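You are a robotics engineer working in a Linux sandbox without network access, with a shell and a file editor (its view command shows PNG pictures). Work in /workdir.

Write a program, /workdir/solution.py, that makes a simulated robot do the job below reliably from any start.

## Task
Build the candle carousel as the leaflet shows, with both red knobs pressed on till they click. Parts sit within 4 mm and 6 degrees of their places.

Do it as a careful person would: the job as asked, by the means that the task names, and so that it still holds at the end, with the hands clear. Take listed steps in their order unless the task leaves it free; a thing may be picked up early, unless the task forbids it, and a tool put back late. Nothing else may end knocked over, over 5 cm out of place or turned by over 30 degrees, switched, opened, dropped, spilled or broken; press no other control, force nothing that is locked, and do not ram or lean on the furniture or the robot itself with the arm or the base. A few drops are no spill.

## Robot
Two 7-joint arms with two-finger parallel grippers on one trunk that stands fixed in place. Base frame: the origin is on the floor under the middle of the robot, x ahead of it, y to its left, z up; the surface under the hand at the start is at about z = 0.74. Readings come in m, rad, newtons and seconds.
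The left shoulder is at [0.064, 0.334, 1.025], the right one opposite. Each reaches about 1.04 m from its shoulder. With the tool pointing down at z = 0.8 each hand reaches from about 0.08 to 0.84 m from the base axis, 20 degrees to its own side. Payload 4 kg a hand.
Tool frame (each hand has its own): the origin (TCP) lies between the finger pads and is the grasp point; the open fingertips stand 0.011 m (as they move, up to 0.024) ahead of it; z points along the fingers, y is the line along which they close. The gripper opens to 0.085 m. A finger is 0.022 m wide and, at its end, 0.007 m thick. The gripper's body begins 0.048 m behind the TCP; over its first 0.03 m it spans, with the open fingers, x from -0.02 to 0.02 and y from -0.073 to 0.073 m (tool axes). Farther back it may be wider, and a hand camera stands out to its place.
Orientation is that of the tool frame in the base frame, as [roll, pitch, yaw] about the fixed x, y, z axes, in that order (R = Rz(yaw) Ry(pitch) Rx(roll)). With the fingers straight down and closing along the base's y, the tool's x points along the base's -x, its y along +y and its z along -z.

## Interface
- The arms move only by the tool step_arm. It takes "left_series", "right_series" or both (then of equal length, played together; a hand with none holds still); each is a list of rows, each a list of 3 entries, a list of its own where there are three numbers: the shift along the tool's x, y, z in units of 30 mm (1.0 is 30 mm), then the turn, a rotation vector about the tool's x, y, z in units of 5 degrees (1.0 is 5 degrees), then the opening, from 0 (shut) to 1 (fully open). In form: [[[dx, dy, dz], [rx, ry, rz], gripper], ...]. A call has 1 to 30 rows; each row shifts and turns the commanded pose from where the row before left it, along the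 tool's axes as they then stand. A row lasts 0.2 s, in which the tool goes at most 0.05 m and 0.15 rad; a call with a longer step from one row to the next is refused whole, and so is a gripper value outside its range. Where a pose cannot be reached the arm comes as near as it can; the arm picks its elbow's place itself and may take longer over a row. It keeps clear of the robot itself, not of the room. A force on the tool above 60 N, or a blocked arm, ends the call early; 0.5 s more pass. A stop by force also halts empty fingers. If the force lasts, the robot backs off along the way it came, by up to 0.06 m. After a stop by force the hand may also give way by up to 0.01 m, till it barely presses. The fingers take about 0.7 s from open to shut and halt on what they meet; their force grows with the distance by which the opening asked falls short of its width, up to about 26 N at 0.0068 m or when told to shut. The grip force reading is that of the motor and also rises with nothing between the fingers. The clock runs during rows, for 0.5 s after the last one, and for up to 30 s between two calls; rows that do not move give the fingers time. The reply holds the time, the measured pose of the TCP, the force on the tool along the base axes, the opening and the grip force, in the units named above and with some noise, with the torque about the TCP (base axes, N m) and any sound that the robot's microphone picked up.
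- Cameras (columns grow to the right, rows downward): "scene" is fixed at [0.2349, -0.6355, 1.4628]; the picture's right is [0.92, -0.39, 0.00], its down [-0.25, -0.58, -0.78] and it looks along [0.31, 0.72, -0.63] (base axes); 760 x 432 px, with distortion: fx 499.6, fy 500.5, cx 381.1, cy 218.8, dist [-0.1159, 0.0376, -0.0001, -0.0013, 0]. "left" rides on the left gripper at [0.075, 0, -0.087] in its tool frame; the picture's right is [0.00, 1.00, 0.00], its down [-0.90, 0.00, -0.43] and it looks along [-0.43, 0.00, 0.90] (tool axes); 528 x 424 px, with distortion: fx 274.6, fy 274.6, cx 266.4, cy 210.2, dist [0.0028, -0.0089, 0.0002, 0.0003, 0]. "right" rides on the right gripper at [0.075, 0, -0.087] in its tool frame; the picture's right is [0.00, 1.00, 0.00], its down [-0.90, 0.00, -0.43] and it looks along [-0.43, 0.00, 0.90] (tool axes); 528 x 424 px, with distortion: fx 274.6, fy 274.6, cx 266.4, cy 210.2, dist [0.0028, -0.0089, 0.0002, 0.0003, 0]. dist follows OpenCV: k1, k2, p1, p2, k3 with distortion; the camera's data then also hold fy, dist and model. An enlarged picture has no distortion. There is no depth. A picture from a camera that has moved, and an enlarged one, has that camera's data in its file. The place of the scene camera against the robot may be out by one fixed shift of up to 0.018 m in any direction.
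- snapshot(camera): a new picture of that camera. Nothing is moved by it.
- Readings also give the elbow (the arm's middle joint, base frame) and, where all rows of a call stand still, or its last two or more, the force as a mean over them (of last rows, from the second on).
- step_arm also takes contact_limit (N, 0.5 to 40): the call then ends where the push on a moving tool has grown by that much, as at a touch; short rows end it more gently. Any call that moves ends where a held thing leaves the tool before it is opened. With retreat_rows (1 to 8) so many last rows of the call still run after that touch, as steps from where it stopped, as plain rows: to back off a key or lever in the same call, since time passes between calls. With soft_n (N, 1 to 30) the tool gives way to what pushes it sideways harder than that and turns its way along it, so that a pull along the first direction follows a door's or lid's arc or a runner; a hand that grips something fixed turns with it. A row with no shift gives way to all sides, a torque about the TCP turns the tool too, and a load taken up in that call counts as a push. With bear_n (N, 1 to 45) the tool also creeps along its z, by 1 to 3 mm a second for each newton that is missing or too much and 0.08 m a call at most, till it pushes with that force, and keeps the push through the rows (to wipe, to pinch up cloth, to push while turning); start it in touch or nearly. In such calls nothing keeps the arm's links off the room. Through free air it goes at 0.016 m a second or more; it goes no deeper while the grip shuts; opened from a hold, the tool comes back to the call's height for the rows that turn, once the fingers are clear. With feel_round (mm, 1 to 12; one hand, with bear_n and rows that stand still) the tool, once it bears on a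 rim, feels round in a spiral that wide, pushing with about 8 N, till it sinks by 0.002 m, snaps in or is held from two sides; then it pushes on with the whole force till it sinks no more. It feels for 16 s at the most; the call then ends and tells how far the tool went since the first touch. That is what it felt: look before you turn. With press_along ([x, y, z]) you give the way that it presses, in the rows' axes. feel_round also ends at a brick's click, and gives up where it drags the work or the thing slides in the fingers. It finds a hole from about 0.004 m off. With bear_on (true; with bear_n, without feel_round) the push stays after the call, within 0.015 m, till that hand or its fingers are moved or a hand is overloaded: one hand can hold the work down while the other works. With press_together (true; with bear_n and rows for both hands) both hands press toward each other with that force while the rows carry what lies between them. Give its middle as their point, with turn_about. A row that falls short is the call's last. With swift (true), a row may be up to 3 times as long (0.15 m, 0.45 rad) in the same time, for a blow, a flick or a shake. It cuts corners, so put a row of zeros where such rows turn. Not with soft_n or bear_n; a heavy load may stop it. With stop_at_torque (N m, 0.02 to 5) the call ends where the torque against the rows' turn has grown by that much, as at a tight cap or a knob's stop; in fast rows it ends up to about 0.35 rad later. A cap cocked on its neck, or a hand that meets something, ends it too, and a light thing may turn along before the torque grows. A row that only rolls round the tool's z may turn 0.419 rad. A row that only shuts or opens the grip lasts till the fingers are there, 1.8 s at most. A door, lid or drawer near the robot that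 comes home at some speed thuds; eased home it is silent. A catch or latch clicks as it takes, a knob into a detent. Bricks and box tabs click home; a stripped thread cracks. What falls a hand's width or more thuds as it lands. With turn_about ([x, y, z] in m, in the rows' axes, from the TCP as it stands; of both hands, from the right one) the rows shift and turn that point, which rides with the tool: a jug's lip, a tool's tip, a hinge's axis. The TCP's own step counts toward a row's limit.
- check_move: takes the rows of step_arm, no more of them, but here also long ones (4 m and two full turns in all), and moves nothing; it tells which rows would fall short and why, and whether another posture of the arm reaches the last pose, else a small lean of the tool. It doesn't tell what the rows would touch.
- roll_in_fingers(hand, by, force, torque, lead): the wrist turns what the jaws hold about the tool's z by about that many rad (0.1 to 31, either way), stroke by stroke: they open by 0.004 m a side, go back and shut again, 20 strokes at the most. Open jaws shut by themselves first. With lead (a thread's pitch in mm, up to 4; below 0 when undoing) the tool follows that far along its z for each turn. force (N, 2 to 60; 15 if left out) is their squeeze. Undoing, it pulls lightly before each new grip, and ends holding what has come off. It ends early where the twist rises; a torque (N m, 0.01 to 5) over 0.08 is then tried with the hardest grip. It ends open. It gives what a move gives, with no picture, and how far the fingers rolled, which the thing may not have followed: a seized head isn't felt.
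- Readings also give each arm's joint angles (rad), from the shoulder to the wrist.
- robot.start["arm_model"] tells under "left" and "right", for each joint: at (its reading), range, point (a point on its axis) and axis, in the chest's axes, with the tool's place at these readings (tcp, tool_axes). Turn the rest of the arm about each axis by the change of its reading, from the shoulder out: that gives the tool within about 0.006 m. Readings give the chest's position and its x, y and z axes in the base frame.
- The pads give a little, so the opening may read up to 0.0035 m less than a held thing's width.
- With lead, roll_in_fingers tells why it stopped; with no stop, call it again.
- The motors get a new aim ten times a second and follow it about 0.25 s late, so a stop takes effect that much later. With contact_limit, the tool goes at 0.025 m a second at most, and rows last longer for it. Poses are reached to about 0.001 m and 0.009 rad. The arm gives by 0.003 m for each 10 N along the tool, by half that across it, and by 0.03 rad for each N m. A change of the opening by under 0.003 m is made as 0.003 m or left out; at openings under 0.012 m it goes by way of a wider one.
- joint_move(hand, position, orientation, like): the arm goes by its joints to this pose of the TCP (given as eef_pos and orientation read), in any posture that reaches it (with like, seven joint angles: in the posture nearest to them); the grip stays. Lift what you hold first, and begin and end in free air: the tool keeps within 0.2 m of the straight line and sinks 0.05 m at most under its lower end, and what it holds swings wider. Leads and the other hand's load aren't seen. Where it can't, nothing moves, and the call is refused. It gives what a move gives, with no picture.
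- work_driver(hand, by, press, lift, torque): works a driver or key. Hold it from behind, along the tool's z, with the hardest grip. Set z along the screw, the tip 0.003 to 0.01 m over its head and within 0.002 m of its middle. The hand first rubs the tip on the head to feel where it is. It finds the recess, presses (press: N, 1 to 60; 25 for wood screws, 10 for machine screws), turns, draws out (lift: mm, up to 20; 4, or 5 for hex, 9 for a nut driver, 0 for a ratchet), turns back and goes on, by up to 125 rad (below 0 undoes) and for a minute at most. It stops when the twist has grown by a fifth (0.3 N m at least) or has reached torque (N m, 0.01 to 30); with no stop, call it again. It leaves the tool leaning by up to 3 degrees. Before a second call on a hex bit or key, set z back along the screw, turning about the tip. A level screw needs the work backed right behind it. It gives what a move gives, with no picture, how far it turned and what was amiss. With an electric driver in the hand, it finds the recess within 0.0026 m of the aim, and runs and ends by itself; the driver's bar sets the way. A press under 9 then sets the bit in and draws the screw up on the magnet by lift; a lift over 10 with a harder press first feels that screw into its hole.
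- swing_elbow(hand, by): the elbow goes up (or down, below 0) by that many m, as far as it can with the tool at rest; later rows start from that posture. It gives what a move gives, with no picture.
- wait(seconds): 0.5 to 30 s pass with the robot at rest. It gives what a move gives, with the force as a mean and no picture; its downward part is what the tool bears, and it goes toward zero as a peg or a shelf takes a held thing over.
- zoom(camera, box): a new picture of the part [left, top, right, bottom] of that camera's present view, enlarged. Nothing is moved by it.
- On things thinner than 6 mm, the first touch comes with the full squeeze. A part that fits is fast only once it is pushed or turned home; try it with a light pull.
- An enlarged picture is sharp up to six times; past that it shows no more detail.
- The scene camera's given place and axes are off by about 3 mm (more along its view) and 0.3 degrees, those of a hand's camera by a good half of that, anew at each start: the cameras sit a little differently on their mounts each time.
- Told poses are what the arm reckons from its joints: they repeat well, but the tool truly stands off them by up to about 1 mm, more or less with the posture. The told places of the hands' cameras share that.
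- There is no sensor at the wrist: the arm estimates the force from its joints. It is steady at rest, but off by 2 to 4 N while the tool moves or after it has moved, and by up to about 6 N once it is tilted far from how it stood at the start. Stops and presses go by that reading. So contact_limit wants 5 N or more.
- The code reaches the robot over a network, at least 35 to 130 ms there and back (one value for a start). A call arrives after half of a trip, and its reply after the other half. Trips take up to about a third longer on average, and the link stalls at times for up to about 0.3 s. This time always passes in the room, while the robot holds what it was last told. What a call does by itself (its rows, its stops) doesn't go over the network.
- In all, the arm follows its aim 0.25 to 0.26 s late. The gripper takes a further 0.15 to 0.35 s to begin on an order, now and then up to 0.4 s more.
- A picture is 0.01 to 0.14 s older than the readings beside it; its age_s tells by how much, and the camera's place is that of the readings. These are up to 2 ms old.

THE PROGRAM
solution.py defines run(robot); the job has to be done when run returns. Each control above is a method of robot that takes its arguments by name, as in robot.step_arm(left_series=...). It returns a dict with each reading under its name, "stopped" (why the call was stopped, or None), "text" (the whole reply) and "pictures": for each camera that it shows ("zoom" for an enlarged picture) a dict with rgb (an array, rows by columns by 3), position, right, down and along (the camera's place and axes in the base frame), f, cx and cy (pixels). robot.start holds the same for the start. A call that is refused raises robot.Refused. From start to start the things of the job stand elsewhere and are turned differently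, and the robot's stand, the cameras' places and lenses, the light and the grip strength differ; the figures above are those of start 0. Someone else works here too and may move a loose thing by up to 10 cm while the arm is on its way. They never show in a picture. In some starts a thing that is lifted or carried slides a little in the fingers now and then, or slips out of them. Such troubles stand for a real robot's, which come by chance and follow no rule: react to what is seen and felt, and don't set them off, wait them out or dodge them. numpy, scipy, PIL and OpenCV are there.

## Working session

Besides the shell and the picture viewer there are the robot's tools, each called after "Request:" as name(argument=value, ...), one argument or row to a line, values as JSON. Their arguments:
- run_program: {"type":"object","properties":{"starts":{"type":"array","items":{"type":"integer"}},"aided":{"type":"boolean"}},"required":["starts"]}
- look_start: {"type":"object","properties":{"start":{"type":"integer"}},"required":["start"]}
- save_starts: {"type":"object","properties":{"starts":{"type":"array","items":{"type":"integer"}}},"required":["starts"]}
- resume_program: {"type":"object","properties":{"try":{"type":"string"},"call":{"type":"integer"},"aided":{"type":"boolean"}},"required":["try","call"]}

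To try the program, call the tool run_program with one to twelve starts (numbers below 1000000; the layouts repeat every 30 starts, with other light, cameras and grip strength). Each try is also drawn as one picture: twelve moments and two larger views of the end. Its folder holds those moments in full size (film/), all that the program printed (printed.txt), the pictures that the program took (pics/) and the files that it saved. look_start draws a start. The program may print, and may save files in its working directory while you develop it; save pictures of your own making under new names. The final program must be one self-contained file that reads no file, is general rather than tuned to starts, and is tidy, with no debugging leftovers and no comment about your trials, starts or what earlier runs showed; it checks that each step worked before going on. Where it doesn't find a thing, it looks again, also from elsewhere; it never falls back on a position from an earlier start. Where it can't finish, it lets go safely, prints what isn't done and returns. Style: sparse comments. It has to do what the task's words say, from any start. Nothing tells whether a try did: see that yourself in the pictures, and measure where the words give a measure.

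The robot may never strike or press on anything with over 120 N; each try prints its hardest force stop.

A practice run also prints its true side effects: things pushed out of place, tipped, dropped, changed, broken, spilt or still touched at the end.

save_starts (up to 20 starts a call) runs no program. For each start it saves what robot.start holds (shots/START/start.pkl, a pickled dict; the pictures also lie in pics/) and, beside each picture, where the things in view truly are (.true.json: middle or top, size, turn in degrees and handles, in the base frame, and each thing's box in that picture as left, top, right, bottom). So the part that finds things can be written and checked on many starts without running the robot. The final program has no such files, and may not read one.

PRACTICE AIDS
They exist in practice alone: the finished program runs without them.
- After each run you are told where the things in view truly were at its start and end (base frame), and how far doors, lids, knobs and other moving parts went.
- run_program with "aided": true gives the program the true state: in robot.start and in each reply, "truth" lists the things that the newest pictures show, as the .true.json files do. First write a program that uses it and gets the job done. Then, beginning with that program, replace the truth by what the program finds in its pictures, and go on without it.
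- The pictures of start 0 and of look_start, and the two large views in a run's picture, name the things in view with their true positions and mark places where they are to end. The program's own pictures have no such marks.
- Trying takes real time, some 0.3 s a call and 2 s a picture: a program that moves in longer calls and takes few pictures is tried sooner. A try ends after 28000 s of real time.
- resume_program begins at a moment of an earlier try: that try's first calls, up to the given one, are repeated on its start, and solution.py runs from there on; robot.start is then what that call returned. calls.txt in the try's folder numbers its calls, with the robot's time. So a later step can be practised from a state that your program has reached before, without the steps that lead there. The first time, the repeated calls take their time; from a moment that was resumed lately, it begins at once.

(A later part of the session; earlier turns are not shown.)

```bash
cd /workdir && ls -la . src dev runs | head -100 && cat src/a_geom.py src/b_arm.py
```

```text
.:
total 56
drwxr-xr-x  8 agent agent  4096 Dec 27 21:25 .
drwxr-xr-x 22 root  root   4096 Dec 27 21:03 ..
drwxr-xr-x  2 agent agent  4096 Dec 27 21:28 dev
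-rw-r--r--  1 agent agent   576 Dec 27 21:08 mont.py
drwxr-xr-x  2 agent agent  4096 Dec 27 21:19 pics
drwxr-xr-x 11 agent agent  4096 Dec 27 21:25 runs
drwxr-xr-x 22 agent agent  4096 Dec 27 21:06 shots
-rw-r--r--  1 agent agent   792 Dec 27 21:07 show_starts.py
-rw-r--r--  1 agent agent 13546 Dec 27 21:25 solution.py
drwxr-xr-x  2 agent agent  4096 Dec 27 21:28 src
drwxr-xr-x  3 agent agent  4096 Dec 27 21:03 start0

dev:
total 68
drwxr-xr-x 2 agent agent 4096 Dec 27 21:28 .
drwxr-xr-x 8 agent agent 4096 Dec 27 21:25 ..
-rw-r--r-- 1 agent agent  918 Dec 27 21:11 k0.py
-rw-r--r-- 1 agent agent  545 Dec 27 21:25 k1.py
-rw-r--r-- 1 agent agent 5083 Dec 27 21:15 lib0.py
-rw-r--r-- 1 agent agent  176 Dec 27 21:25 log.py
-rw-r--r-- 1 agent agent  848 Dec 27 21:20 m1.py
-rw-r--r-- 1 agent agent  623 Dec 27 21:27 mk.py
-rw-r--r-- 1 agent agent 1046 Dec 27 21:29 o1.py
-rw-r--r-- 1 agent agent 1385 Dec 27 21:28 off.py
-rw-r--r-- 1 agent agent 1487 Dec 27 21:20 rect.py
-rw-r--r-- 1 agent agent 1373 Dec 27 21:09 t1.py
-rw-r--r-- 1 agent agent 2292 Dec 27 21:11 t2.py
-rw-r--r-- 1 agent agent 2576 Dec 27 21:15 t3.py
-rw-r--r-- 1 agent agent 1709 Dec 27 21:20 t4.py
-rw-r--r-- 1 agent agent 2640 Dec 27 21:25 t5.py

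runs:
total 44
drwxr-xr-x 11 agent agent 4096 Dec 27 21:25 .
drwxr-xr-x  8 agent agent 4096 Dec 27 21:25 ..
drwxr-xr-x  4 agent agent 4096 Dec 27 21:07 002_start0
drwxr-xr-x  4 agent agent 4096 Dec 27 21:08 003_start2
drwxr-xr-x  4 agent agent 4096 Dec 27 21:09 004_start3
drwxr-xr-x  4 agent agent 4096 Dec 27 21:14 005_start3
drwxr-xr-x  4 agent agent 4096 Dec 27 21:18 006_start3
drwxr-xr-x  4 agent agent 4096 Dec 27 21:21 007_start3
drwxr-xr-x  4 agent agent 4096 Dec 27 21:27 008_start0
drwxr-xr-x  4 agent agent 4096 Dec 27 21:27 008_start1
drwxr-xr-x  4 agent agent 4096 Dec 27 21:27 008_start5

src:
total 40
drwxr-xr-x 2 agent agent 4096 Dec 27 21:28 .
drwxr-xr-x 8 agent agent 4096 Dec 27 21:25 ..
-rw-r--r-- 1 agent agent 2596 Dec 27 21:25 a_geom.py
-rw-r--r-- 1 agent agent 8134 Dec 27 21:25 b_arm.py
-rw-r--r-- 1 agent agent 8535 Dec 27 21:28 c_models.py
-rw-r--r-- 1 agent agent 7098 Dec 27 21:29 d_vision.py
"""Builds the candle carousel: turntable, figures, tealights, pillars, bridge, knobs, fan."""
import math

import cv2
import numpy as np
from scipy.optimize import least_squares
from scipy.spatial.transform import Rotation

MM = 0.001
DEG = math.pi / 180
TABLE = 0.74
LEAFLETS_X, LEAFLETS_TOP = 0.765, 1.01
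UP = np.array([0.0, 0.0, 1.0])


class Trouble(Exception):
    """A step did not work; it may be tried again."""


# ---------------------------------------------------------------- geometry

def rot(v):
    return cv2.Rodrigues(np.asarray(v, float))[0]


def rotvec(R):
    return Rotation.from_matrix(R).as_rotvec()


def rot_y(a):
    c, s = math.cos(a), math.sin(a)
    return np.array([[c, 0, s], [0, 1, 0], [-s, 0, c]])


def rot_z(a):
    c, s = math.cos(a), math.sin(a)
    return np.array([[c, -s, 0], [s, c, 0], [0, 0, 1]])


def frame(p=(0, 0, 0), R=None):
    T = np.eye(4)
    T[:3, 3] = p
    if R is not None:
        T[:3, :3] = R
    return T


def inverse(T):
    return frame(-T[:3, :3].T @ T[:3, 3], T[:3, :3].T)


def apply(T, P):
    return np.asarray(P, float) @ T[:3, :3].T + T[:3, 3]


def shifted(T, d):
    return frame(T[:3, 3] + d, T[:3, :3])


def turned(T, R, about):
    return frame(about + R @ (T[:3, 3] - about), R @ T[:3, :3])


def norm(v):
    return float(np.linalg.norm(v))


def unit(v):
    return v / np.maximum(np.linalg.norm(v, axis=-1, keepdims=True), 1e-12)


def wrap(a, period=2 * math.pi):
    return (a + period / 2) % period - period / 2


def heading(v):
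    return math.atan2(v[1], v[0])


def level(a):
    return np.array([math.cos(a), math.sin(a), 0.0])


def angle(a, b):
    return math.acos(np.clip(unit(a) @ unit(b), -1, 1))


def swing(a, b):
    """The least rotation that takes direction a to b."""
    axis = np.cross(a, b)
    return rot(unit(axis if norm(axis) > 1e-9 else np.cross(a, [0.6, 0.8, 0.0])) * angle(a, b))


def pointing(azimuth, tilt):
    """Tool axes with the hand camera behind the fingers as seen along azimuth, fingers leaning that way by tilt."""
    return rot_z(azimuth) @ rot_y(-tilt) @ np.diag([-1.0, 1.0, -1.0])


def between(A, B, t):
    R = A[:3, :3] @ rot(rotvec(A[:3, :3].T @ B[:3, :3]) * t)
    return frame(A[:3, 3] + t * (B[:3, 3] - A[:3, 3]), R)


def gap(A, B):
    return norm(A[:3, 3] - B[:3, 3]), norm(rotvec(A[:3, :3].T @ B[:3, :3]))


def path_through(poses, step, turn):
    out = []
    for A, B in zip(poses, poses[1:]):
        d, a = gap(A, B)
        n = max(1, math.ceil(max(d / step, a / turn)))
        out += [between(A, B, (i + 1) / n) for i in range(n)]
    return out


# ---------------------------------------------------------------- arms

UPPER_ARM, FOREARM, WRIST = 0.421, 0.314, 0.31
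SIDE = {"left": 1, "right": -1}
JOINT_SIGNS = {"left": np.array([-1, 1, 1, 1, 1, 1, 1]), "right": np.array([1, 1, -1, 1, -1, 1, -1])}
JOINT_LOW = np.array([-3.05, -2.2, -3.05, 0.2, -3.05, 0.0, -3.05])
JOINT_HIGH = np.array([3.05, 2.2, 3.05, 2.53, 3.05, 2.04, 3.05])
FULL_OPENING = 0.085
CAMERA_MOUNT = frame([0.075, 0, -0.087], np.array([[0, -0.903, -0.43], [1, 0, 0], [0, -0.43, 0.903]]))


def euler_zyz(M):
    return [math.atan2(M[1, 2], M[0, 2]), math.acos(min(1, max(-1, M[2, 2]))), math.atan2(M[2, 1], -M[2, 0])]


def fingertip(opening):
    return -0.033 + math.sqrt(0.057 ** 2 - (opening / 2 - 0.0063) ** 2)


def hand_boxes(opening):
    """Rows of (low corner, high corner) in the tool frame; the first six are the fingers."""
    w, t = opening / 2 / MM, fingertip(opening) / MM
    boxes = []
    for x, inner, outer, back, front in ((11, w, w + 7, t - 7, t), (11, w, w + 14, t - 39, t - 6),
                                         (18, w - 2, w + 31, -50, t - 39)):
        boxes += [[-x, inner, back, x, outer, front], [-x, -outer, back, x, -inner, front]]
    boxes += [[-20, -73, -103, 20, 73, -48], [-39, -24, -330, 39, 24, -101], [-28, -39, -330, 28, 39, -101],
              [35, -15, -128, 100, 15, -83], [30, -52, -172, 80, 52, -137], [-58, -22, -123, -28, 22, -84]]
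    return np.array(boxes).reshape(-1, 2, 3) * MM


def box_distance(boxes, P):
    """Signed distance of each point (columns) to each box (rows)."""
    d = np.maximum(boxes[:, None, 0] - P, P - boxes[:, None, 1])
    return np.sqrt((np.maximum(d, 0) ** 2).sum(-1)) + np.minimum(d.max(-1), 0)


def box_corners(boxes):
    pick = np.array([[i, j, k] for i in (0, 1) for j in (0, 1) for k in (0, 1)])
    return boxes[:, pick, np.arange(3)].reshape(-1, 3)


class Arm:
    def __init__(self, robot, name):
        self.robot, self.name = robot, name
        self.shoulder = np.array([0.06, 0.33 * SIDE[name], 1.025])
        self.camera_error = np.eye(4)
        self.opening = FULL_OPENING
        self.read(robot.start)
        self.commanded = self.pose

    def read(self, reply):
        name = self.name
        self.pose = frame(reply[name + "_eef_pos"], Rotation.from_euler("xyz", reply[name + "_orientation"]).as_matrix())
        self.width = reply[name + "_width"]
        self.force = np.array(reply[name + "_force"], float)
        self.joints = np.array(reply[name + "_joint angles"], float)
        self.clicked = "click" in reply["text"].lower()

    def posture(self, T, swivel=0.0):
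        """Joint angles for a pose with the elbow up, or None where it is out of reach."""
        w = T[:3, 3] - WRIST * T[:3, 2] - self.shoulder
        d = norm(w)
        if not 0.25 < d < UPPER_ARM + FOREARM:
            return None
        n = w / d
        u = unit(UP - n * n[2])
        v = np.array([n[1] * u[2] - n[2] * u[1], n[2] * u[0] - n[0] * u[2], n[0] * u[1] - n[1] * u[0]])
        along = (UPPER_ARM ** 2 - FOREARM ** 2 + d * d) / (2 * d)
        out, hinge = math.cos(swivel) * u + math.sin(swivel) * v, math.sin(swivel) * u - math.cos(swivel) * v
        c, s = along / UPPER_ARM, math.sqrt(1 - (along / UPPER_ARM) ** 2)
        upper = np.column_stack([s * n - c * out, hinge, c * n + s * out])
        bend = math.acos((d * d - UPPER_ARM ** 2 - FOREARM ** 2) / (2 * UPPER_ARM * FOREARM))
        wrist = (upper @ rot_y(bend)).T @ T[:3, :3] @ rot_z(math.pi)
        return np.array(euler_zyz(upper) + [bend] + euler_zyz(wrist)) * JOINT_SIGNS[self.name]

    def slack(self, T):
        """How far the joints stay from their limits at a pose (rad), and the wrist's roll there."""
        q = self.posture(T)
        if q is None:
            return -1.0, 0.0
        return float(min((q - JOINT_LOW).min(), (JOINT_HIGH - q).min())), float(q[6])

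    def follows(self, poses, roll=None, least=0.05):
        """Whether the joints can follow the poses without a jump."""
        for T in path_through([poses[0]] + list(poses), 0.08, 0.35):
            slack, now = self.slack(T)
            if slack < least or (roll is not None and abs(now - roll) > 1.5):
                return False
            roll = now
        return True

    def rows(self, poses):
        """Rows for step_arm, in the steps of 0.1 mm and 1 mrad that the robot keeps, and the pose after each."""
        T, rows, reached = self.commanded, [], []
        for goal in poses:
            d = np.round(T[:3, :3].T @ (goal[:3, 3] - T[:3, 3]), 4)
            w = np.round(rotvec(T[:3, :3].T @ goal[:3, :3]), 3)
            rows.append([(d / 0.03).tolist(), (w / (5 * DEG)).tolist(), self.opening / FULL_OPENING])
            T = T @ frame(d, rot(w))
            reached.append(T)
        return rows, reached

    def play(self, poses, free=True, **options):
        """Runs through the poses, a row each; returns why it was stopped, if it was."""
        for first in range(0, len(poses), 30):
            rows, reached = self.rows(poses[first:first + 30])
            reply = self.robot.step_arm(**{self.name + "_series": rows}, **options)
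            self.read(reply)
            self.commanded = reached[-1]
            if reply["stopped"] or "bear_n" in options or gap(self.commanded, self.pose)[0] > 0.02:
                self.commanded = self.pose
                if reply["stopped"]:
                    return reply["stopped"]
        if free:
            self.commanded = between(self.commanded, self.pose, 0.25)
        return None

    def glide(self, poses, step=0.04, turn=0.13, rest=1, **options):
        """Moves through the poses, easing in and out."""
        poses = [self.commanded] + list(poses)
        lengths = [max(d / step, a / turn, 1e-6) for d, a in map(gap, poses, poses[1:])]
        marks = np.concatenate([[0], np.cumsum(lengths)])
        n = math.ceil(marks[-1]) + (2 if marks[-1] > 0.5 else 0)
        pace = np.minimum(1, np.minimum(np.arange(n) + 0.7, n - np.arange(n) - 0.3) / 2.5)
        path = []
        for s in np.cumsum(pace) / pace.sum() * marks[-1]:
            i = min(np.searchsorted(marks, s, "right") - 1, len(lengths) - 1)
            path.append(between(poses[i], poses[i + 1], (s - marks[i]) / lengths[i]))
        return self.play(path + [path[-1]] * rest, **options)

    def creep(self, T, limit, step=0.002):
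        """Moves slowly to a pose; returns whether something was in the way."""
        path = path_through([self.commanded, T], step, 0.03)
        return self.play(path, free=False, contact_limit=limit) is not None

    def jaws(self, opening):
        self.opening = min(opening, FULL_OPENING)
        self.play([self.commanded], free=False)

    def reconfigure(self, T):
        reply = self.robot.joint_move(hand=self.name, position=T[:3, 3].tolist(), like=self.posture(T).tolist(),
                                      orientation=Rotation.from_matrix(T[:3, :3]).as_euler("xyz").tolist())
        self.read(reply)
        self.commanded = self.pose

    def viewpoint(self, target, distance, azimuth, tilt):
        """The tool pose that centres a point in the hand camera."""
        R = pointing(azimuth, tilt)
        return frame(target - R @ apply(CAMERA_MOUNT, [0, 0, distance]), R)

    def picture(self, points=None):
        """An enlarged picture that takes in the points, or the whole view."""
        lens = self.robot.start["pictures"][self.name]
        height, width = lens["rgb"].shape[:2]
        low, high = np.zeros(2), np.array([width, height], float)
        if points is not None:
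            P = apply(inverse(self.pose @ CAMERA_MOUNT), points)
            uv = lens["f"] * P[:, :2] / np.maximum(P[:, 2:], 0.02) + [lens["cx"], lens["cy"]]
            uv = np.clip(uv, 0, high)
            half = high / 2 * np.clip((np.ptp(uv, axis=0) / high).max(), 1 / 6, 1)
            middle = np.clip((uv.min(0) + uv.max(0)) / 2, half, high - half)
            low, high = middle - half, middle + half
        box = [int(round(v)) for v in (*low, *high)]
        return View(self.robot.zoom(camera=self.name, box=box)["pictures"]["zoom"], self)
```

```bash
cd /workdir && cat src/c_models.py src/d_vision.py
```

```text
# ---------------------------------------------------------------- shapes of the parts

RED, GREEN, WOOD, WHITE, DARK, ANY = range(6)


class Shape:
    """A part as turned pieces and prisms, in mm about the middle of its underside."""

    def __init__(self, name):
        self.name = name
        self.bands = np.zeros((0, 6))
        self.boxes = np.zeros((0, 2, 3))
        self.edges = np.zeros((0, 14))
        self.skin = np.zeros((0, 7))

    def add_edges(self, P, tangent, before, after, convex, sharp, keep=None):
        rows = np.column_stack(np.broadcast_arrays(*P.T, *np.transpose(tangent), *np.transpose(before),
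                                                   *np.transpose(after), convex, sharp))
        self.edges = np.vstack([self.edges, rows if keep is None else rows[keep(P / MM)]])

    def add_skin(self, P, normal, colour):
        self.skin = np.vstack([self.skin, np.column_stack(np.broadcast_arrays(*P.T, *np.transpose(normal), colour))])

    @staticmethod
    def spokes(radius, spacing):
        n = max(8, int(2 * math.pi * radius / spacing))
        a = np.arange(n) * 2 * math.pi / n
        return np.column_stack([np.cos(a), np.sin(a), 0 * a])

    def turn(self, profile, at=(0, 0), keep=None, spacing=4 * MM):
        """profile: (radius, height, colour of the band that follows) from below, round the outside, to the top."""
        centre = np.array([*at, 0]) * MM
        rz = np.array([p[:2] for p in profile]) * MM
        step = np.diff(rz, axis=0)
        normals = unit(step[:, ::-1] * [1, -1])
        colours = []
        for i, (a, b, n) in enumerate(zip(rz, rz[1:], normals)):
            colours.append(profile[i][2] if len(profile[i]) > 2 else colours[-1])
            self.bands = np.vstack([self.bands, [*centre[:2], *a, *b]])
            count = math.ceil(norm(b - a) / spacing)
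            for r, z in a + np.outer((np.arange(count) + 0.5) / count, b - a):
                out = self.spokes(r, spacing)
                self.add_skin(centre + r * out + z * UP, n[0] * out + n[1] * UP, colours[-1])
            if i and a[0] > 0:
                m, out = normals[i - 1], self.spokes(a[0], min(2 * MM + a[0] / 50, a[0] / 6))
                sharp = m @ n < math.cos(40 * DEG) or colours[-1] != colours[-2]
                self.add_edges(centre + a[0] * out + a[1] * UP, np.cross(UP, out), m[0] * out + m[1] * UP,
                               n[0] * out + n[1] * UP, m[0] * n[1] - m[1] * n[0] > 0, sharp, keep)
        return self

    def hole(self, x, y, z, radius, facing=1):
        out = self.spokes(radius, radius / 7)
        P = (np.array([x, y, z]) + radius * out) * MM
        self.add_edges(P, np.cross(UP, out), facing * UP, facing * UP, False, True)
        return self

    def line(self, a, b, before, after):
        a, b = np.array(a) * MM, np.array(b) * MM
        count = math.ceil(norm(b - a) / (2 * MM))
        self.add_edges(a + np.outer((np.arange(count) + 0.5) / count, b - a), unit(b - a), before, after, True, True)
        return self

    def bar(self, length, width, height, colour, stretches):
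        self.boxes = np.vstack([self.boxes, np.array([[[-length / 2, -width / 2, 0], [length / 2, width / 2, height]]]) * MM])
        x, y = np.meshgrid(np.linspace(2, length - 2, length // 5) - length / 2, np.linspace(2, width - 2, width // 5) - width / 2)
        for z, facing in ((0, -1), (height, 1)):
            self.add_skin(np.column_stack([x.ravel(), y.ravel(), x.ravel() * 0 + z]) * MM, facing * UP, colour)
            for side in (-1, 1):
                for a, b in stretches:
                    self.line((a, side * width / 2, z), (b, side * width / 2, z), facing * UP, (0, side, 0))
        return self

    def outline(self, eye):
        """Points and directions of the edges that face an eye, and the points lifted off the surface."""
        P, tangent, before, after = (self.edges[:, i:i + 3] for i in (0, 3, 6, 9))
        a, b = ((eye - P) * before).sum(1) > 0, ((eye - P) * after).sum(1) > 0
        shown = np.where(a & b, self.edges[:, 13], (a != b) * self.edges[:, 12]) > 0
        found = [(P[shown], tangent[shown], unit(before + after + 0.01 * unit(eye - P))[shown])]
        for x, y, r0, z0, r1, z1 in self.bands:
            length, rho = math.hypot(r1 - r0, z1 - z0), math.hypot(eye[0] - x, eye[1] - y)
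            nr, nz = (z1 - z0) / length, (r0 - r1) / length
            offset = nr * r0 + nz * (z0 - eye[2])
            if nr > 0 and abs(offset) < nr * rho:
                count = math.ceil(length / (1.5 * MM))
                t = (np.arange(count)[:, None] + 0.5) / count
                for side in (-1, 1):
                    out = level(heading(eye - [x, y, 0]) + side * math.acos(offset / (nr * rho)))
                    start, run = np.array([x, y, z0]) + r0 * out, (r1 - r0) * out + (z1 - z0) * UP
                    found.append((start + t * run, np.tile(run / length, (count, 1)), np.tile(nr * out + nz * UP, (count, 1))))
        P, tangent, normal = map(np.vstack, zip(*found))
        return P, tangent, P + 0.3 * MM * normal

    def hides(self, P, eye):
        """Which points the shape hides from an eye."""
        x, y, r0, z0, r1, z1 = self.bands.T[:, :, None]
        rise = np.where(abs(z1 - z0) < 1e-6, 1e-5, z1 - z0)
        d, slope = eye - P, (r1 - r0) / rise
        px, py, r = P[:, 0] - x, P[:, 1] - y, r0 + slope * (P[:, 2] - z0)
        a = d[:, 0] ** 2 + d[:, 1] ** 2 - (slope * d[:, 2]) ** 2
        b = px * d[:, 0] + py * d[:, 1] - r * slope * d[:, 2]
        with np.errstate(invalid="ignore", divide="ignore"):
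            root = np.sqrt(b * b - a * (px * px + py * py - r * r))
            t = (np.array([root, -root]) - b) / a
            along = (P[:, 2] + t * d[:, 2] - z0) / rise
            hit = (t > 0) & (t < 1) & (along >= 0) & (along <= 1)
        return hit.any((0, 1)) | boxes_hide(self.boxes, P, eye)


def boxes_hide(boxes, P, eye):
    t = (boxes[:, :, None] - P) / (eye - P + 1e-12)
    near, far = t.min(1).max(-1), t.max(1).min(-1)
    return ((near < far) & (far > 0) & (near < 1)).any(0)


def arc(radius, middle, first, last, count):
    return [(math.sqrt(radius ** 2 - (z - middle) ** 2), z) for z in np.linspace(first, last, count)]


BASE_TOP, POST_X, RING_X, RING_Y = 0.020, 0.075, 0.052, -0.062
DISC_TOP, POCKET_Y, POCKET_DEPTH = 0.028, 0.030, 0.0065
SHOULDER, PILLAR_TOP, SPINDLE_TOP, SOCKET = 0.133, 0.153, 0.184, 0.013

BASE = Shape("base").turn([(0, 0, WOOD), (106, 0), (106, 20), (0, 20)], spacing=8 * MM).hole(0, 0, 20, 3.25)
TURNTABLE = Shape("turntable").turn([(0, 0, ANY), (2, 0), (3, 2), (3, 13), (11, 13), (11, 18, WOOD), (48, 18), (48, 28),
                                     (3, 28), (3, 180), (0.8, 184), (0, 184)])
BRIDGE = Shape("bridge").bar(150, 22, 10, WOOD, [(-68, -12), (12, 68)])
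BRIDGE.turn([(0, 0, WOOD), (16, 0), (16, 10), (0, 10)], keep=lambda P: abs(P[:, 1]) > 11).hole(0, 0, 10, 3.5)
for _side in (-1, 1):
    BASE.turn([(23, 20, ANY), (23, 26), (21, 26), (20.3, 20)], at=(52 * _side, -62)).hole(75 * _side, 0, 20, 5.25)
    TURNTABLE.hole(0, 30 * _side, 28, 10.5)
    BRIDGE.turn([(0, 0, WOOD), (13, 0), (13, 10), (0, 10)], at=(75 * _side, 0),
                keep=lambda P: (abs(P[:, 1]) > 11) | (abs(P[:, 0]) > 75)).hole(75 * _side, 0, 10, 4.3)
_FOOT = [(0, 0, WOOD), (9, 0), (10, 1)]
TREE = Shape("tree").turn(_FOOT + [(10, 9, GREEN), (14.5, 9), (8, 27), (12, 27), (5.5, 43), (8.5, 43), (0.5, 62), (0, 62)],
                          spacing=3 * MM)
SNOWMAN = Shape("snowman").turn(
    _FOOT + [(10, 9), (9, 9, WHITE)] + arc(13.5, 19, 11.5, 27.5, 7) + [(7.8, 30, RED), (9, 30), (9, 33), (7.6, 33, WHITE)]
    + arc(9.7, 39, 35, 43.5, 5) + [(7, 45.5, DARK), (10.5, 45.5), (10.5, 47), (7, 47), (7, 58), (0, 58)], spacing=3 * MM)
TEALIGHT = Shape("tealight").turn([(0, 0, ANY), (19, 0), (19, 16, WHITE), (0, 16)])
PILLAR = Shape("pillar").turn([(0, 0, WOOD), (3.5, 0), (5, 2), (5, 13), (9.5, 13), (9.5, 25), (6.5, 29), (9, 35), (6.6, 41),
                               (8, 58), (8, 90), (6.6, 105), (9, 111), (6.5, 117), (9.5, 121), (9.5, 133), (4, 133),
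                               (4, 150), (2.4, 153), (0, 153)])
KNOB = Shape("knob").turn([(0, 0, RED), (8.5, 0), (10.3, 2.5), (11, 6), (11, 13), (10.2, 16), (8.2, 19), (4.8, 21.3), (0, 22.3)],
                          spacing=2.5 * MM).hole(0, 0, 0, 5.3, facing=-1)
FAN = Shape("fan").turn([(0, 0, ANY), (15, 0), (15, 30, WOOD), (9, 30, RED), (9, 46), (6.5, 50), (0, 50)], spacing=3 * MM)
BLOCK = Shape("block").bar(230, 60, 22, ANY, [(-115, 115)])


# ---------------------------------------------------------------- measuring in pictures

class View:
    def __init__(self, picture, arm):
        self.arm, self.tool = arm, arm.pose
        self.rgb = picture["rgb"]
        self.f, self.centre = picture["f"], np.array([picture["cx"], picture["cy"]])
        axes = Rotation.from_matrix(np.column_stack([picture[k] for k in ("right", "down", "along")])).as_matrix()
        self.told = frame(picture["position"], axes)
        self.hand = hand_boxes(arm.width)[:7] + np.array([[-1.5], [1.5]]) * MM
        self.tones = np.sqrt(self.rgb.astype(np.float32) / 255 + 0.05)
        self.blurred = {}

    @property
    def camera(self):
        return self.told @ self.arm.camera_error

    def project(self, P):
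        """Pixels of points, and the size of a pixel there."""
        Q = apply(inverse(self.camera), P)
        size = np.maximum(Q[..., 2], 0.01) / self.f
        return Q[..., :2] / size[..., None] + self.centre, size

    def rays(self, uv):
        d = (np.asarray(uv, float) - self.centre) / self.f
        return np.concatenate([d, np.ones_like(d[..., :1])], -1) @ self.camera[:3, :3].T

    def at_height(self, uv, z):
        eye, d = self.camera[:3, 3], self.rays(uv)
        return eye + d * ((z - eye[2]) / d[..., 2])[..., None]

    def sees(self, P, things=()):
        """Which points are in the picture and hidden neither by the hand nor by the things."""
        uv, eye = self.project(P)[0], self.camera[:3, 3]
        seen = ((uv > 2) & (uv < np.array(self.rgb.shape[1::-1]) - 3)).all(1)
        for shape, T in [(None, self.tool)] + list(things):
            if seen.any():
                Q, e = apply(inverse(T), P[seen]), apply(inverse(T), eye)
                seen[seen] = ~(shape.hides(Q, e) if shape else boxes_hide(self.hand, Q, e))
        return seen

    def edges_of(self, shape, T, others):
        """Visible edge points of a shape and their normals in the picture."""
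        P, tangent, lifted = shape.outline(apply(inverse(T), self.camera[:3, 3]))
        seen = self.sees(apply(T, lifted), [(shape, T), *others])
        P, tangent = apply(T, P[seen]), tangent[seen] @ T[:3, :3].T
        run = self.project(P + 1e-4 * tangent)[0] - self.project(P)[0]
        return P, unit(run[:, ::-1] * [1, -1])

    def contrast(self, uv, normal, offsets, blur):
        """Strength of an edge, 0 to 1, and its raw slope, at offsets across each point."""
        blur = round(blur, 1)
        if blur not in self.blurred:
            self.blurred[blur] = cv2.GaussianBlur(self.tones, (0, 0), blur)
        step = max(1.0, blur)
        tangent = normal[:, ::-1] * [1, -1]
        at = uv[:, None] + offsets[:, None] * normal[:, None]

        def tone(shift):
            grid = (at + shift[:, None]).astype(np.float32)
            return cv2.remap(self.blurred[blur], grid, None, cv2.INTER_LINEAR, borderMode=cv2.BORDER_REPLICATE)
        across = sum(tone(step * (normal + k * tangent)) - tone(step * (k * tangent - normal)) for k in (-1.5, 0, 1.5)) / 3
        slope = np.linalg.norm(across, axis=-1)
        return slope ** 2 / (slope ** 2 + 0.05 ** 2), slope

    def match(self, P, normal, spread):
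        """For each edge point the offset (m) to the likeliest edge within about spread, and its strength."""
        uv, size = self.project(P)
        window = max(spread / np.median(size), 1.0)
        blur = float(np.clip(window / 4, 0.7, 2.0))
        step = max(0.5, window / 8)
        offsets = np.arange(-math.ceil(2.5 * window / step), math.ceil(2.5 * window / step) + 1) * step
        strength, slope = self.contrast(uv, normal, offsets, blur)
        left, mid, right = slope[:, :-2], slope[:, 1:-1], slope[:, 2:]
        merit = strength[:, 1:-1] * ((mid >= left) & (mid > right))
        best = (merit * np.exp(-0.5 * (offsets[1:-1] / window) ** 2)).argmax(1)
        left, mid, right, merit = (a[np.arange(len(P)), best] for a in (left, mid, right, merit))
        fraction = np.clip(0.5 * (left - right) / np.minimum(left - 2 * mid + right, -1e-6), -0.5, 0.5)
        return (offsets[best + 1] + fraction * step) * size, merit


def twisted(T, F, twist):
    """T moved by a shift and a turn given in the frame F."""
    return F @ frame(twist[:3], rot(twist[3:])) @ inverse(F) @ T


def fit(shape, T, views, give, F=None, others=(), spread=2 * MM):
    """Refines a pose on the edges in the views. give: how far (mm, degrees) it may be off along and about F's axes.

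    Returns the pose and the share of its outline that the pictures bear out."""
    F, start = T if F is None else F, T
    give = np.array(give) * [MM, MM, MM, DEG, DEG, DEG]
    twist, support = np.zeros(6), 0.0
    spreads = np.geomspace(spread, 0.2 * MM, 8)
    for spread in spreads:
        A, b = np.diag(give ** -2.0), -twist / give ** 2
        borne, total = 0.0, 0
        for view in views:
            P, normal = view.edges_of(shape, T, others)
            if len(P) < 8:
                continue
            offset, merit = view.match(P, normal, spread)
            size = view.project(P)[1]
            pixel, camera = float(np.median(size)), view.camera
            N = normal @ camera[:3, :2].T
            N = N - camera[:3, 2] * ((N * (P - camera[:3, 3])).sum(1) / (size * view.f))[:, None]
            J = np.hstack([N @ F[:3, :3], np.cross(P - F[:3, 3] - F[:3, :3] @ twist[:3], N) @ F[:3, :3]])
            weight = merit / (1 + (offset / max(spread, pixel)) ** 2)
            weight *= min(1, 40 / len(P)) / (max(0.15 * MM, 0.5 * pixel) ** 2 + (spread / 3) ** 2)
            A, b = A + J.T @ (J * weight[:, None]), b + J.T @ (weight * offset)
            borne += ((merit > 0.25) & (abs(offset) < max(0.45 * MM, 1.2 * pixel))).sum()
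            total += len(P)
        twist = twist + np.linalg.solve(A, b)
        T, support = twisted(start, F, twist), borne / max(total, 1)
    return T, support


def calibrate(arm, views, base):
    """Finds how the hand camera sits on its mount from views of the base; returns the base's pose."""
    marks = np.array([level(a) * 0.09 + BASE_TOP * UP for a in np.arange(4) * math.pi / 2])
    seen = []
    for view in views:
        T, support = fit(BASE, base, [view], (6, 6, 4, 1, 1, 3), spread=4 * MM)
        T, support = fit(BASE, T, [view], (6, 6, 4, 1, 1, 3), spread=1 * MM)
        if support > 0.65:
            seen.append((view.told, apply(inverse(view.camera) @ T, marks)))
    if len(seen) < 4:
        raise Trouble("the base is not seen well enough to check the camera")

    def unpack(x):
        return frame(x[:3] * MM, rot(x[3:6] * MM)), twisted(base, base, x[6:] * MM)

    def residual(x):
        error, T = unpack(x)
        misses = [(apply(told @ error, P) - apply(T, marks)).ravel() / (0.6 * MM) for told, P in seen]
        return np.concatenate(misses + [x[:3] / 1.5, x[3:6] / 3, x[9:11] / 1.5])
    result = least_squares(residual, np.zeros(12), loss="soft_l1")
    if np.sqrt(np.mean(result.fun ** 2)) > 1.5:
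        raise Trouble("the views of the base do not agree")
    arm.camera_error, T = unpack(result.x)
    return T
```

```bash
cd /workdir && cat dev/log.py dev/off.py dev/t5.py dev/mk.py dev/rect.py mont.py
```

```text
import builtins, pickle, time
_log = open("log.txt", "w")
def log(*a): builtins.print(*a, file=_log, flush=True)
np.set_printoptions(precision=4, suppress=True, linewidth=200)
import pickle,sys,glob,time
exec(''.join(open(f).read() for f in sorted(glob.glob('/workdir/src/[a-e]_*.py'))))
from mk import tile
np.set_printoptions(precision=2,suppress=True,linewidth=200)
class FakeArm:
    def __init__(s,n): s.name=n; s.camera_error=np.eye(4)
def load(path):
    tr,K=pickle.load(open(path,'rb')); arms={h:FakeArm(h) for h in('left','right')}; V=[]
    for k in K:
        a=arms[k['hand']]; a.pose=k['pose']; a.width=k['width']; v=View(k['pic'],a); v.tag=k.get('tag'); v.k=k; V.append(v)
    return tr,V,arms
def draw(v,things,others=(),sc=1):
    im=cv2.resize(v.rgb[...,::-1],None,fx=sc,fy=sc,interpolation=cv2.INTER_CUBIC).copy()
    for s,T in things:
        P,n=v.edges_of(s,T,others)
        if len(P)==0: continue
        off,m=v.match(P,n,0.2*MM); uv,size=v.project(P)
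        for (x,y),o,mm,z in zip(uv,off,m,size):
            ok=mm>0.25 and abs(o)<max(0.45*MM,1.2*z)
            cv2.circle(im,(int(((x+0.5)*sc-0.5)*16),int(((y+0.5)*sc-0.5)*16)),12,(0,255,0) if ok else (255,0,255),-1,cv2.LINE_AA,4)
    return im
NAMES={'carousel base':BASE,'carousel turntable':TURNTABLE,'turned fir tree':TREE,'turned snowman':SNOWMAN,'carousel pillar':PILLAR,'carousel bridge':BRIDGE,'carousel fan':FAN,'carousel tealight':TEALIGHT,'ball knob':KNOB,'spindle block':BLOCK}
def truth_pose(t): return frame([*t['centre'][:2],t['foot_top_z'][0]],rot_z(t['yaw']*DEG))
KEEP = []
class View:
    def __init__(s, pic, arm):
        s.d = dict(pic=pic, hand=arm.name, pose=arm.pose, width=arm.width)
        KEEP.append(s.d)
def run(robot):
    L, R = Arm(robot, "left"), Arm(robot, "right")
    T = {}
    def note():
        pass
    for t in robot.start["truth"]: T.setdefault(t["name"], []).append(np.array(t["centre"]))
    for a in (L, R):
        S = SIDE[a.name]
        P = frame([0.42, 0.42 * S, 1.03], pointing(math.pi, -30 * DEG))
        mid = frame([0.42, 0.35 * S, 1.05], pointing(np.sign(a.joints[6]) * S * math.pi / 2, 0))
        log(a.name, a.joints, a.posture(a.pose), a.posture(mid), a.posture(P))
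        log(a.glide([mid, P], turn=0.14), a.joints, gap(a.pose, P), gap(a.commanded, P))
    base = T["carousel base"][0] + [0, 0, 0.007]
    for a in (L, R):
        S = SIDE[a.name]
        for y in (0.42, 0.14):
            a.glide([frame([0.42, y * S, 1.03], pointing(math.pi, -30 * DEG))], rest=2)
            a.picture().d["tag"] = "survey"
            for b in ([0, 0, 330, 265], [198, 0, 528, 265]):
                View(robot.zoom(camera=a.name, box=b)["pictures"]["zoom"], a).d["tag"] = "tile"
        hd = heading(base - a.shoulder)
        ring = base + 0.11 * np.array([level(x) for x in np.arange(12) * 0.5236])
        sg = -S
        for az, tilt in ((180, -25), (180 + sg * 50, -10), (sg * -90, 0), (sg * -30, 25), (sg * -90, 0), (180, -25), (sg * 90, 0), (sg * 30, 25), (sg * 90, 0), (180, -25)):
            V = a.viewpoint(base, 0.31, hd + az * DEG, tilt * DEG)
            V[2, 3] = max(V[2, 3], 0.98)
            for k in range(12):
                if a.slack(V)[0] > 0.25 or az % 180 == 30 or az % 180 == 150: break
                V = shifted(V, -0.015 * level(hd))
            st = a.glide([V], rest=2)
            log(a.name, az, tilt, V[:3, 3], st, a.joints, a.posture(V), gap(a.pose, V))
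            a.picture(ring).d["tag"] = "base"
        for name, cs in T.items():
            for c in cs:
                if name in ("carousel base",) or "leaflet" in name or "block" in name or (c[1] - base[1]) * S < 0: continue
                half = {"carousel turntable": 0.1, "carousel pillar": 0.08, "carousel fan": 0.09, "carousel bridge": 0.095}.get(name, 0.035)
                V = a.viewpoint(c, 0.3, math.pi + heading(c - a.shoulder), -35 * DEG)
                V[2, 3] = max(V[2, 3], 0.98)
                a.glide([V], rest=2)
                a.picture(c + half * np.vstack([np.eye(3), -np.eye(3)])).d["tag"] = name
        a.glide([frame([0.35, 0.40 * S, 1.05], pointing(math.pi, -10 * DEG))])
    pickle.dump((robot.start["truth"], KEEP), open("keep.pkl", "wb"))
import pickle,sys,cv2,numpy as np
def tile(ims,cols,w):
    ims=[cv2.resize(i,(w,int(i.shape[0]*w/i.shape[1])),interpolation=cv2.INTER_AREA) for i in ims]
    H=max(i.shape[0] for i in ims); ims=[np.pad(i,((0,H-i.shape[0]),(0,0),(0,0))) for i in ims]
    while len(ims)%cols: ims.append(ims[0]*0)
    return np.vstack([np.hstack(ims[i:i+cols]) for i in range(0,len(ims),cols)])
if __name__=='__main__':
    ims=[]
    for s in (0,1,5):
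        tr,K=pickle.load(open(f'runs/008_start{s}/keep.pkl','rb'))
        ims+=[k['pic']['rgb'][...,::-1] for k in K if k['tag']=='survey']
    cv2.imwrite('pics/a.png',tile(ims,4,400))
import pickle,sys,numpy as np,cv2
def proj(pic,P):
    d=P-pic['position']; z=d@pic['along']
    return np.stack([pic['cx']+pic['f']*(d@pic['right'])/z,pic['cy']+pic['f']*(d@pic['down'])/z],-1)
def rect(pic,O,U,V,ur,vr,s,grid=10,lab=10):
    u=np.arange(ur[0]*s,ur[1]*s)/s; v=np.arange(vr[1]*s,vr[0]*s,-1)/s
    P=O+u[None,:,None]*U/1000+v[:,None,None]*V/1000
    m=proj(pic,P).astype(np.float32)
    im=cv2.remap(np.ascontiguousarray(pic['rgb'][...,::-1]),m[...,0],m[...,1],cv2.INTER_CUBIC)
    ov=im.copy()
    for a in range(ur[0],ur[1]):
        if a%grid==0: cv2.line(ov,(int((a-ur[0])*s),0),(int((a-ur[0])*s),9999),(255,255,0),1)
    for a in range(vr[0],vr[1]):
        if a%grid==0: cv2.line(ov,(0,int((vr[1]-a)*s)),(9999,int((vr[1]-a)*s)),(255,255,0),1)
    im=cv2.addWeighted(im,0.75,ov,0.25,0)
    for a in range(ur[0],ur[1]):
        if a%lab==0: cv2.putText(im,str(a),(int((a-ur[0])*s)-6,10),0,0.35,(0,255,255),1)
    for a in range(vr[0],vr[1]):
        if a%lab==0: cv2.putText(im,str(a),(0,int((vr[1]-a)*s)+4),0,0.35,(0,255,255),1)
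    return im
def hcat(ims):
    H=max(i.shape[0] for i in ims)
    return np.hstack([np.pad(i,((0,H-i.shape[0]),(0,4),(0,0))) for i in ims])
import json
def load(f):
    d={k:(np.array(v) if isinstance(v,list) else v) for k,v in json.load(open(f+'.json')).items()}
    d['rgb']=cv2.imread(f+'.png')[...,::-1].copy(); return d
def ax(deg):
    a=np.radians(deg); return np.array([np.cos(a),np.sin(a),0]),np.array([-np.sin(a),np.cos(a),0])
import sys,cv2,numpy as np
out=sys.argv[1]; cols=int(sys.argv[2]); w=int(sys.argv[3]); fs=sys.argv[4:]
ims=[]
for f in fs:
    im=cv2.imread(f); h=int(im.shape[0]*w/im.shape[1]); im=cv2.resize(im,(w,h),interpolation=cv2.INTER_AREA if w<im.shape[1] else cv2.INTER_CUBIC)
    cv2.putText(im,f.split('/')[-1][:-4],(3,14),0,0.45,(0,255,255),1); ims.append(im)
H=max(i.shape[0] for i in ims)
ims=[np.pad(i,((0,H-i.shape[0]),(0,0),(0,0))) for i in ims]
while len(ims)%cols: ims.append(ims[0]*0)
cv2.imwrite(out,np.vstack([np.hstack(ims[i:i+cols]) for i in range(0,len(ims),cols)]))
```

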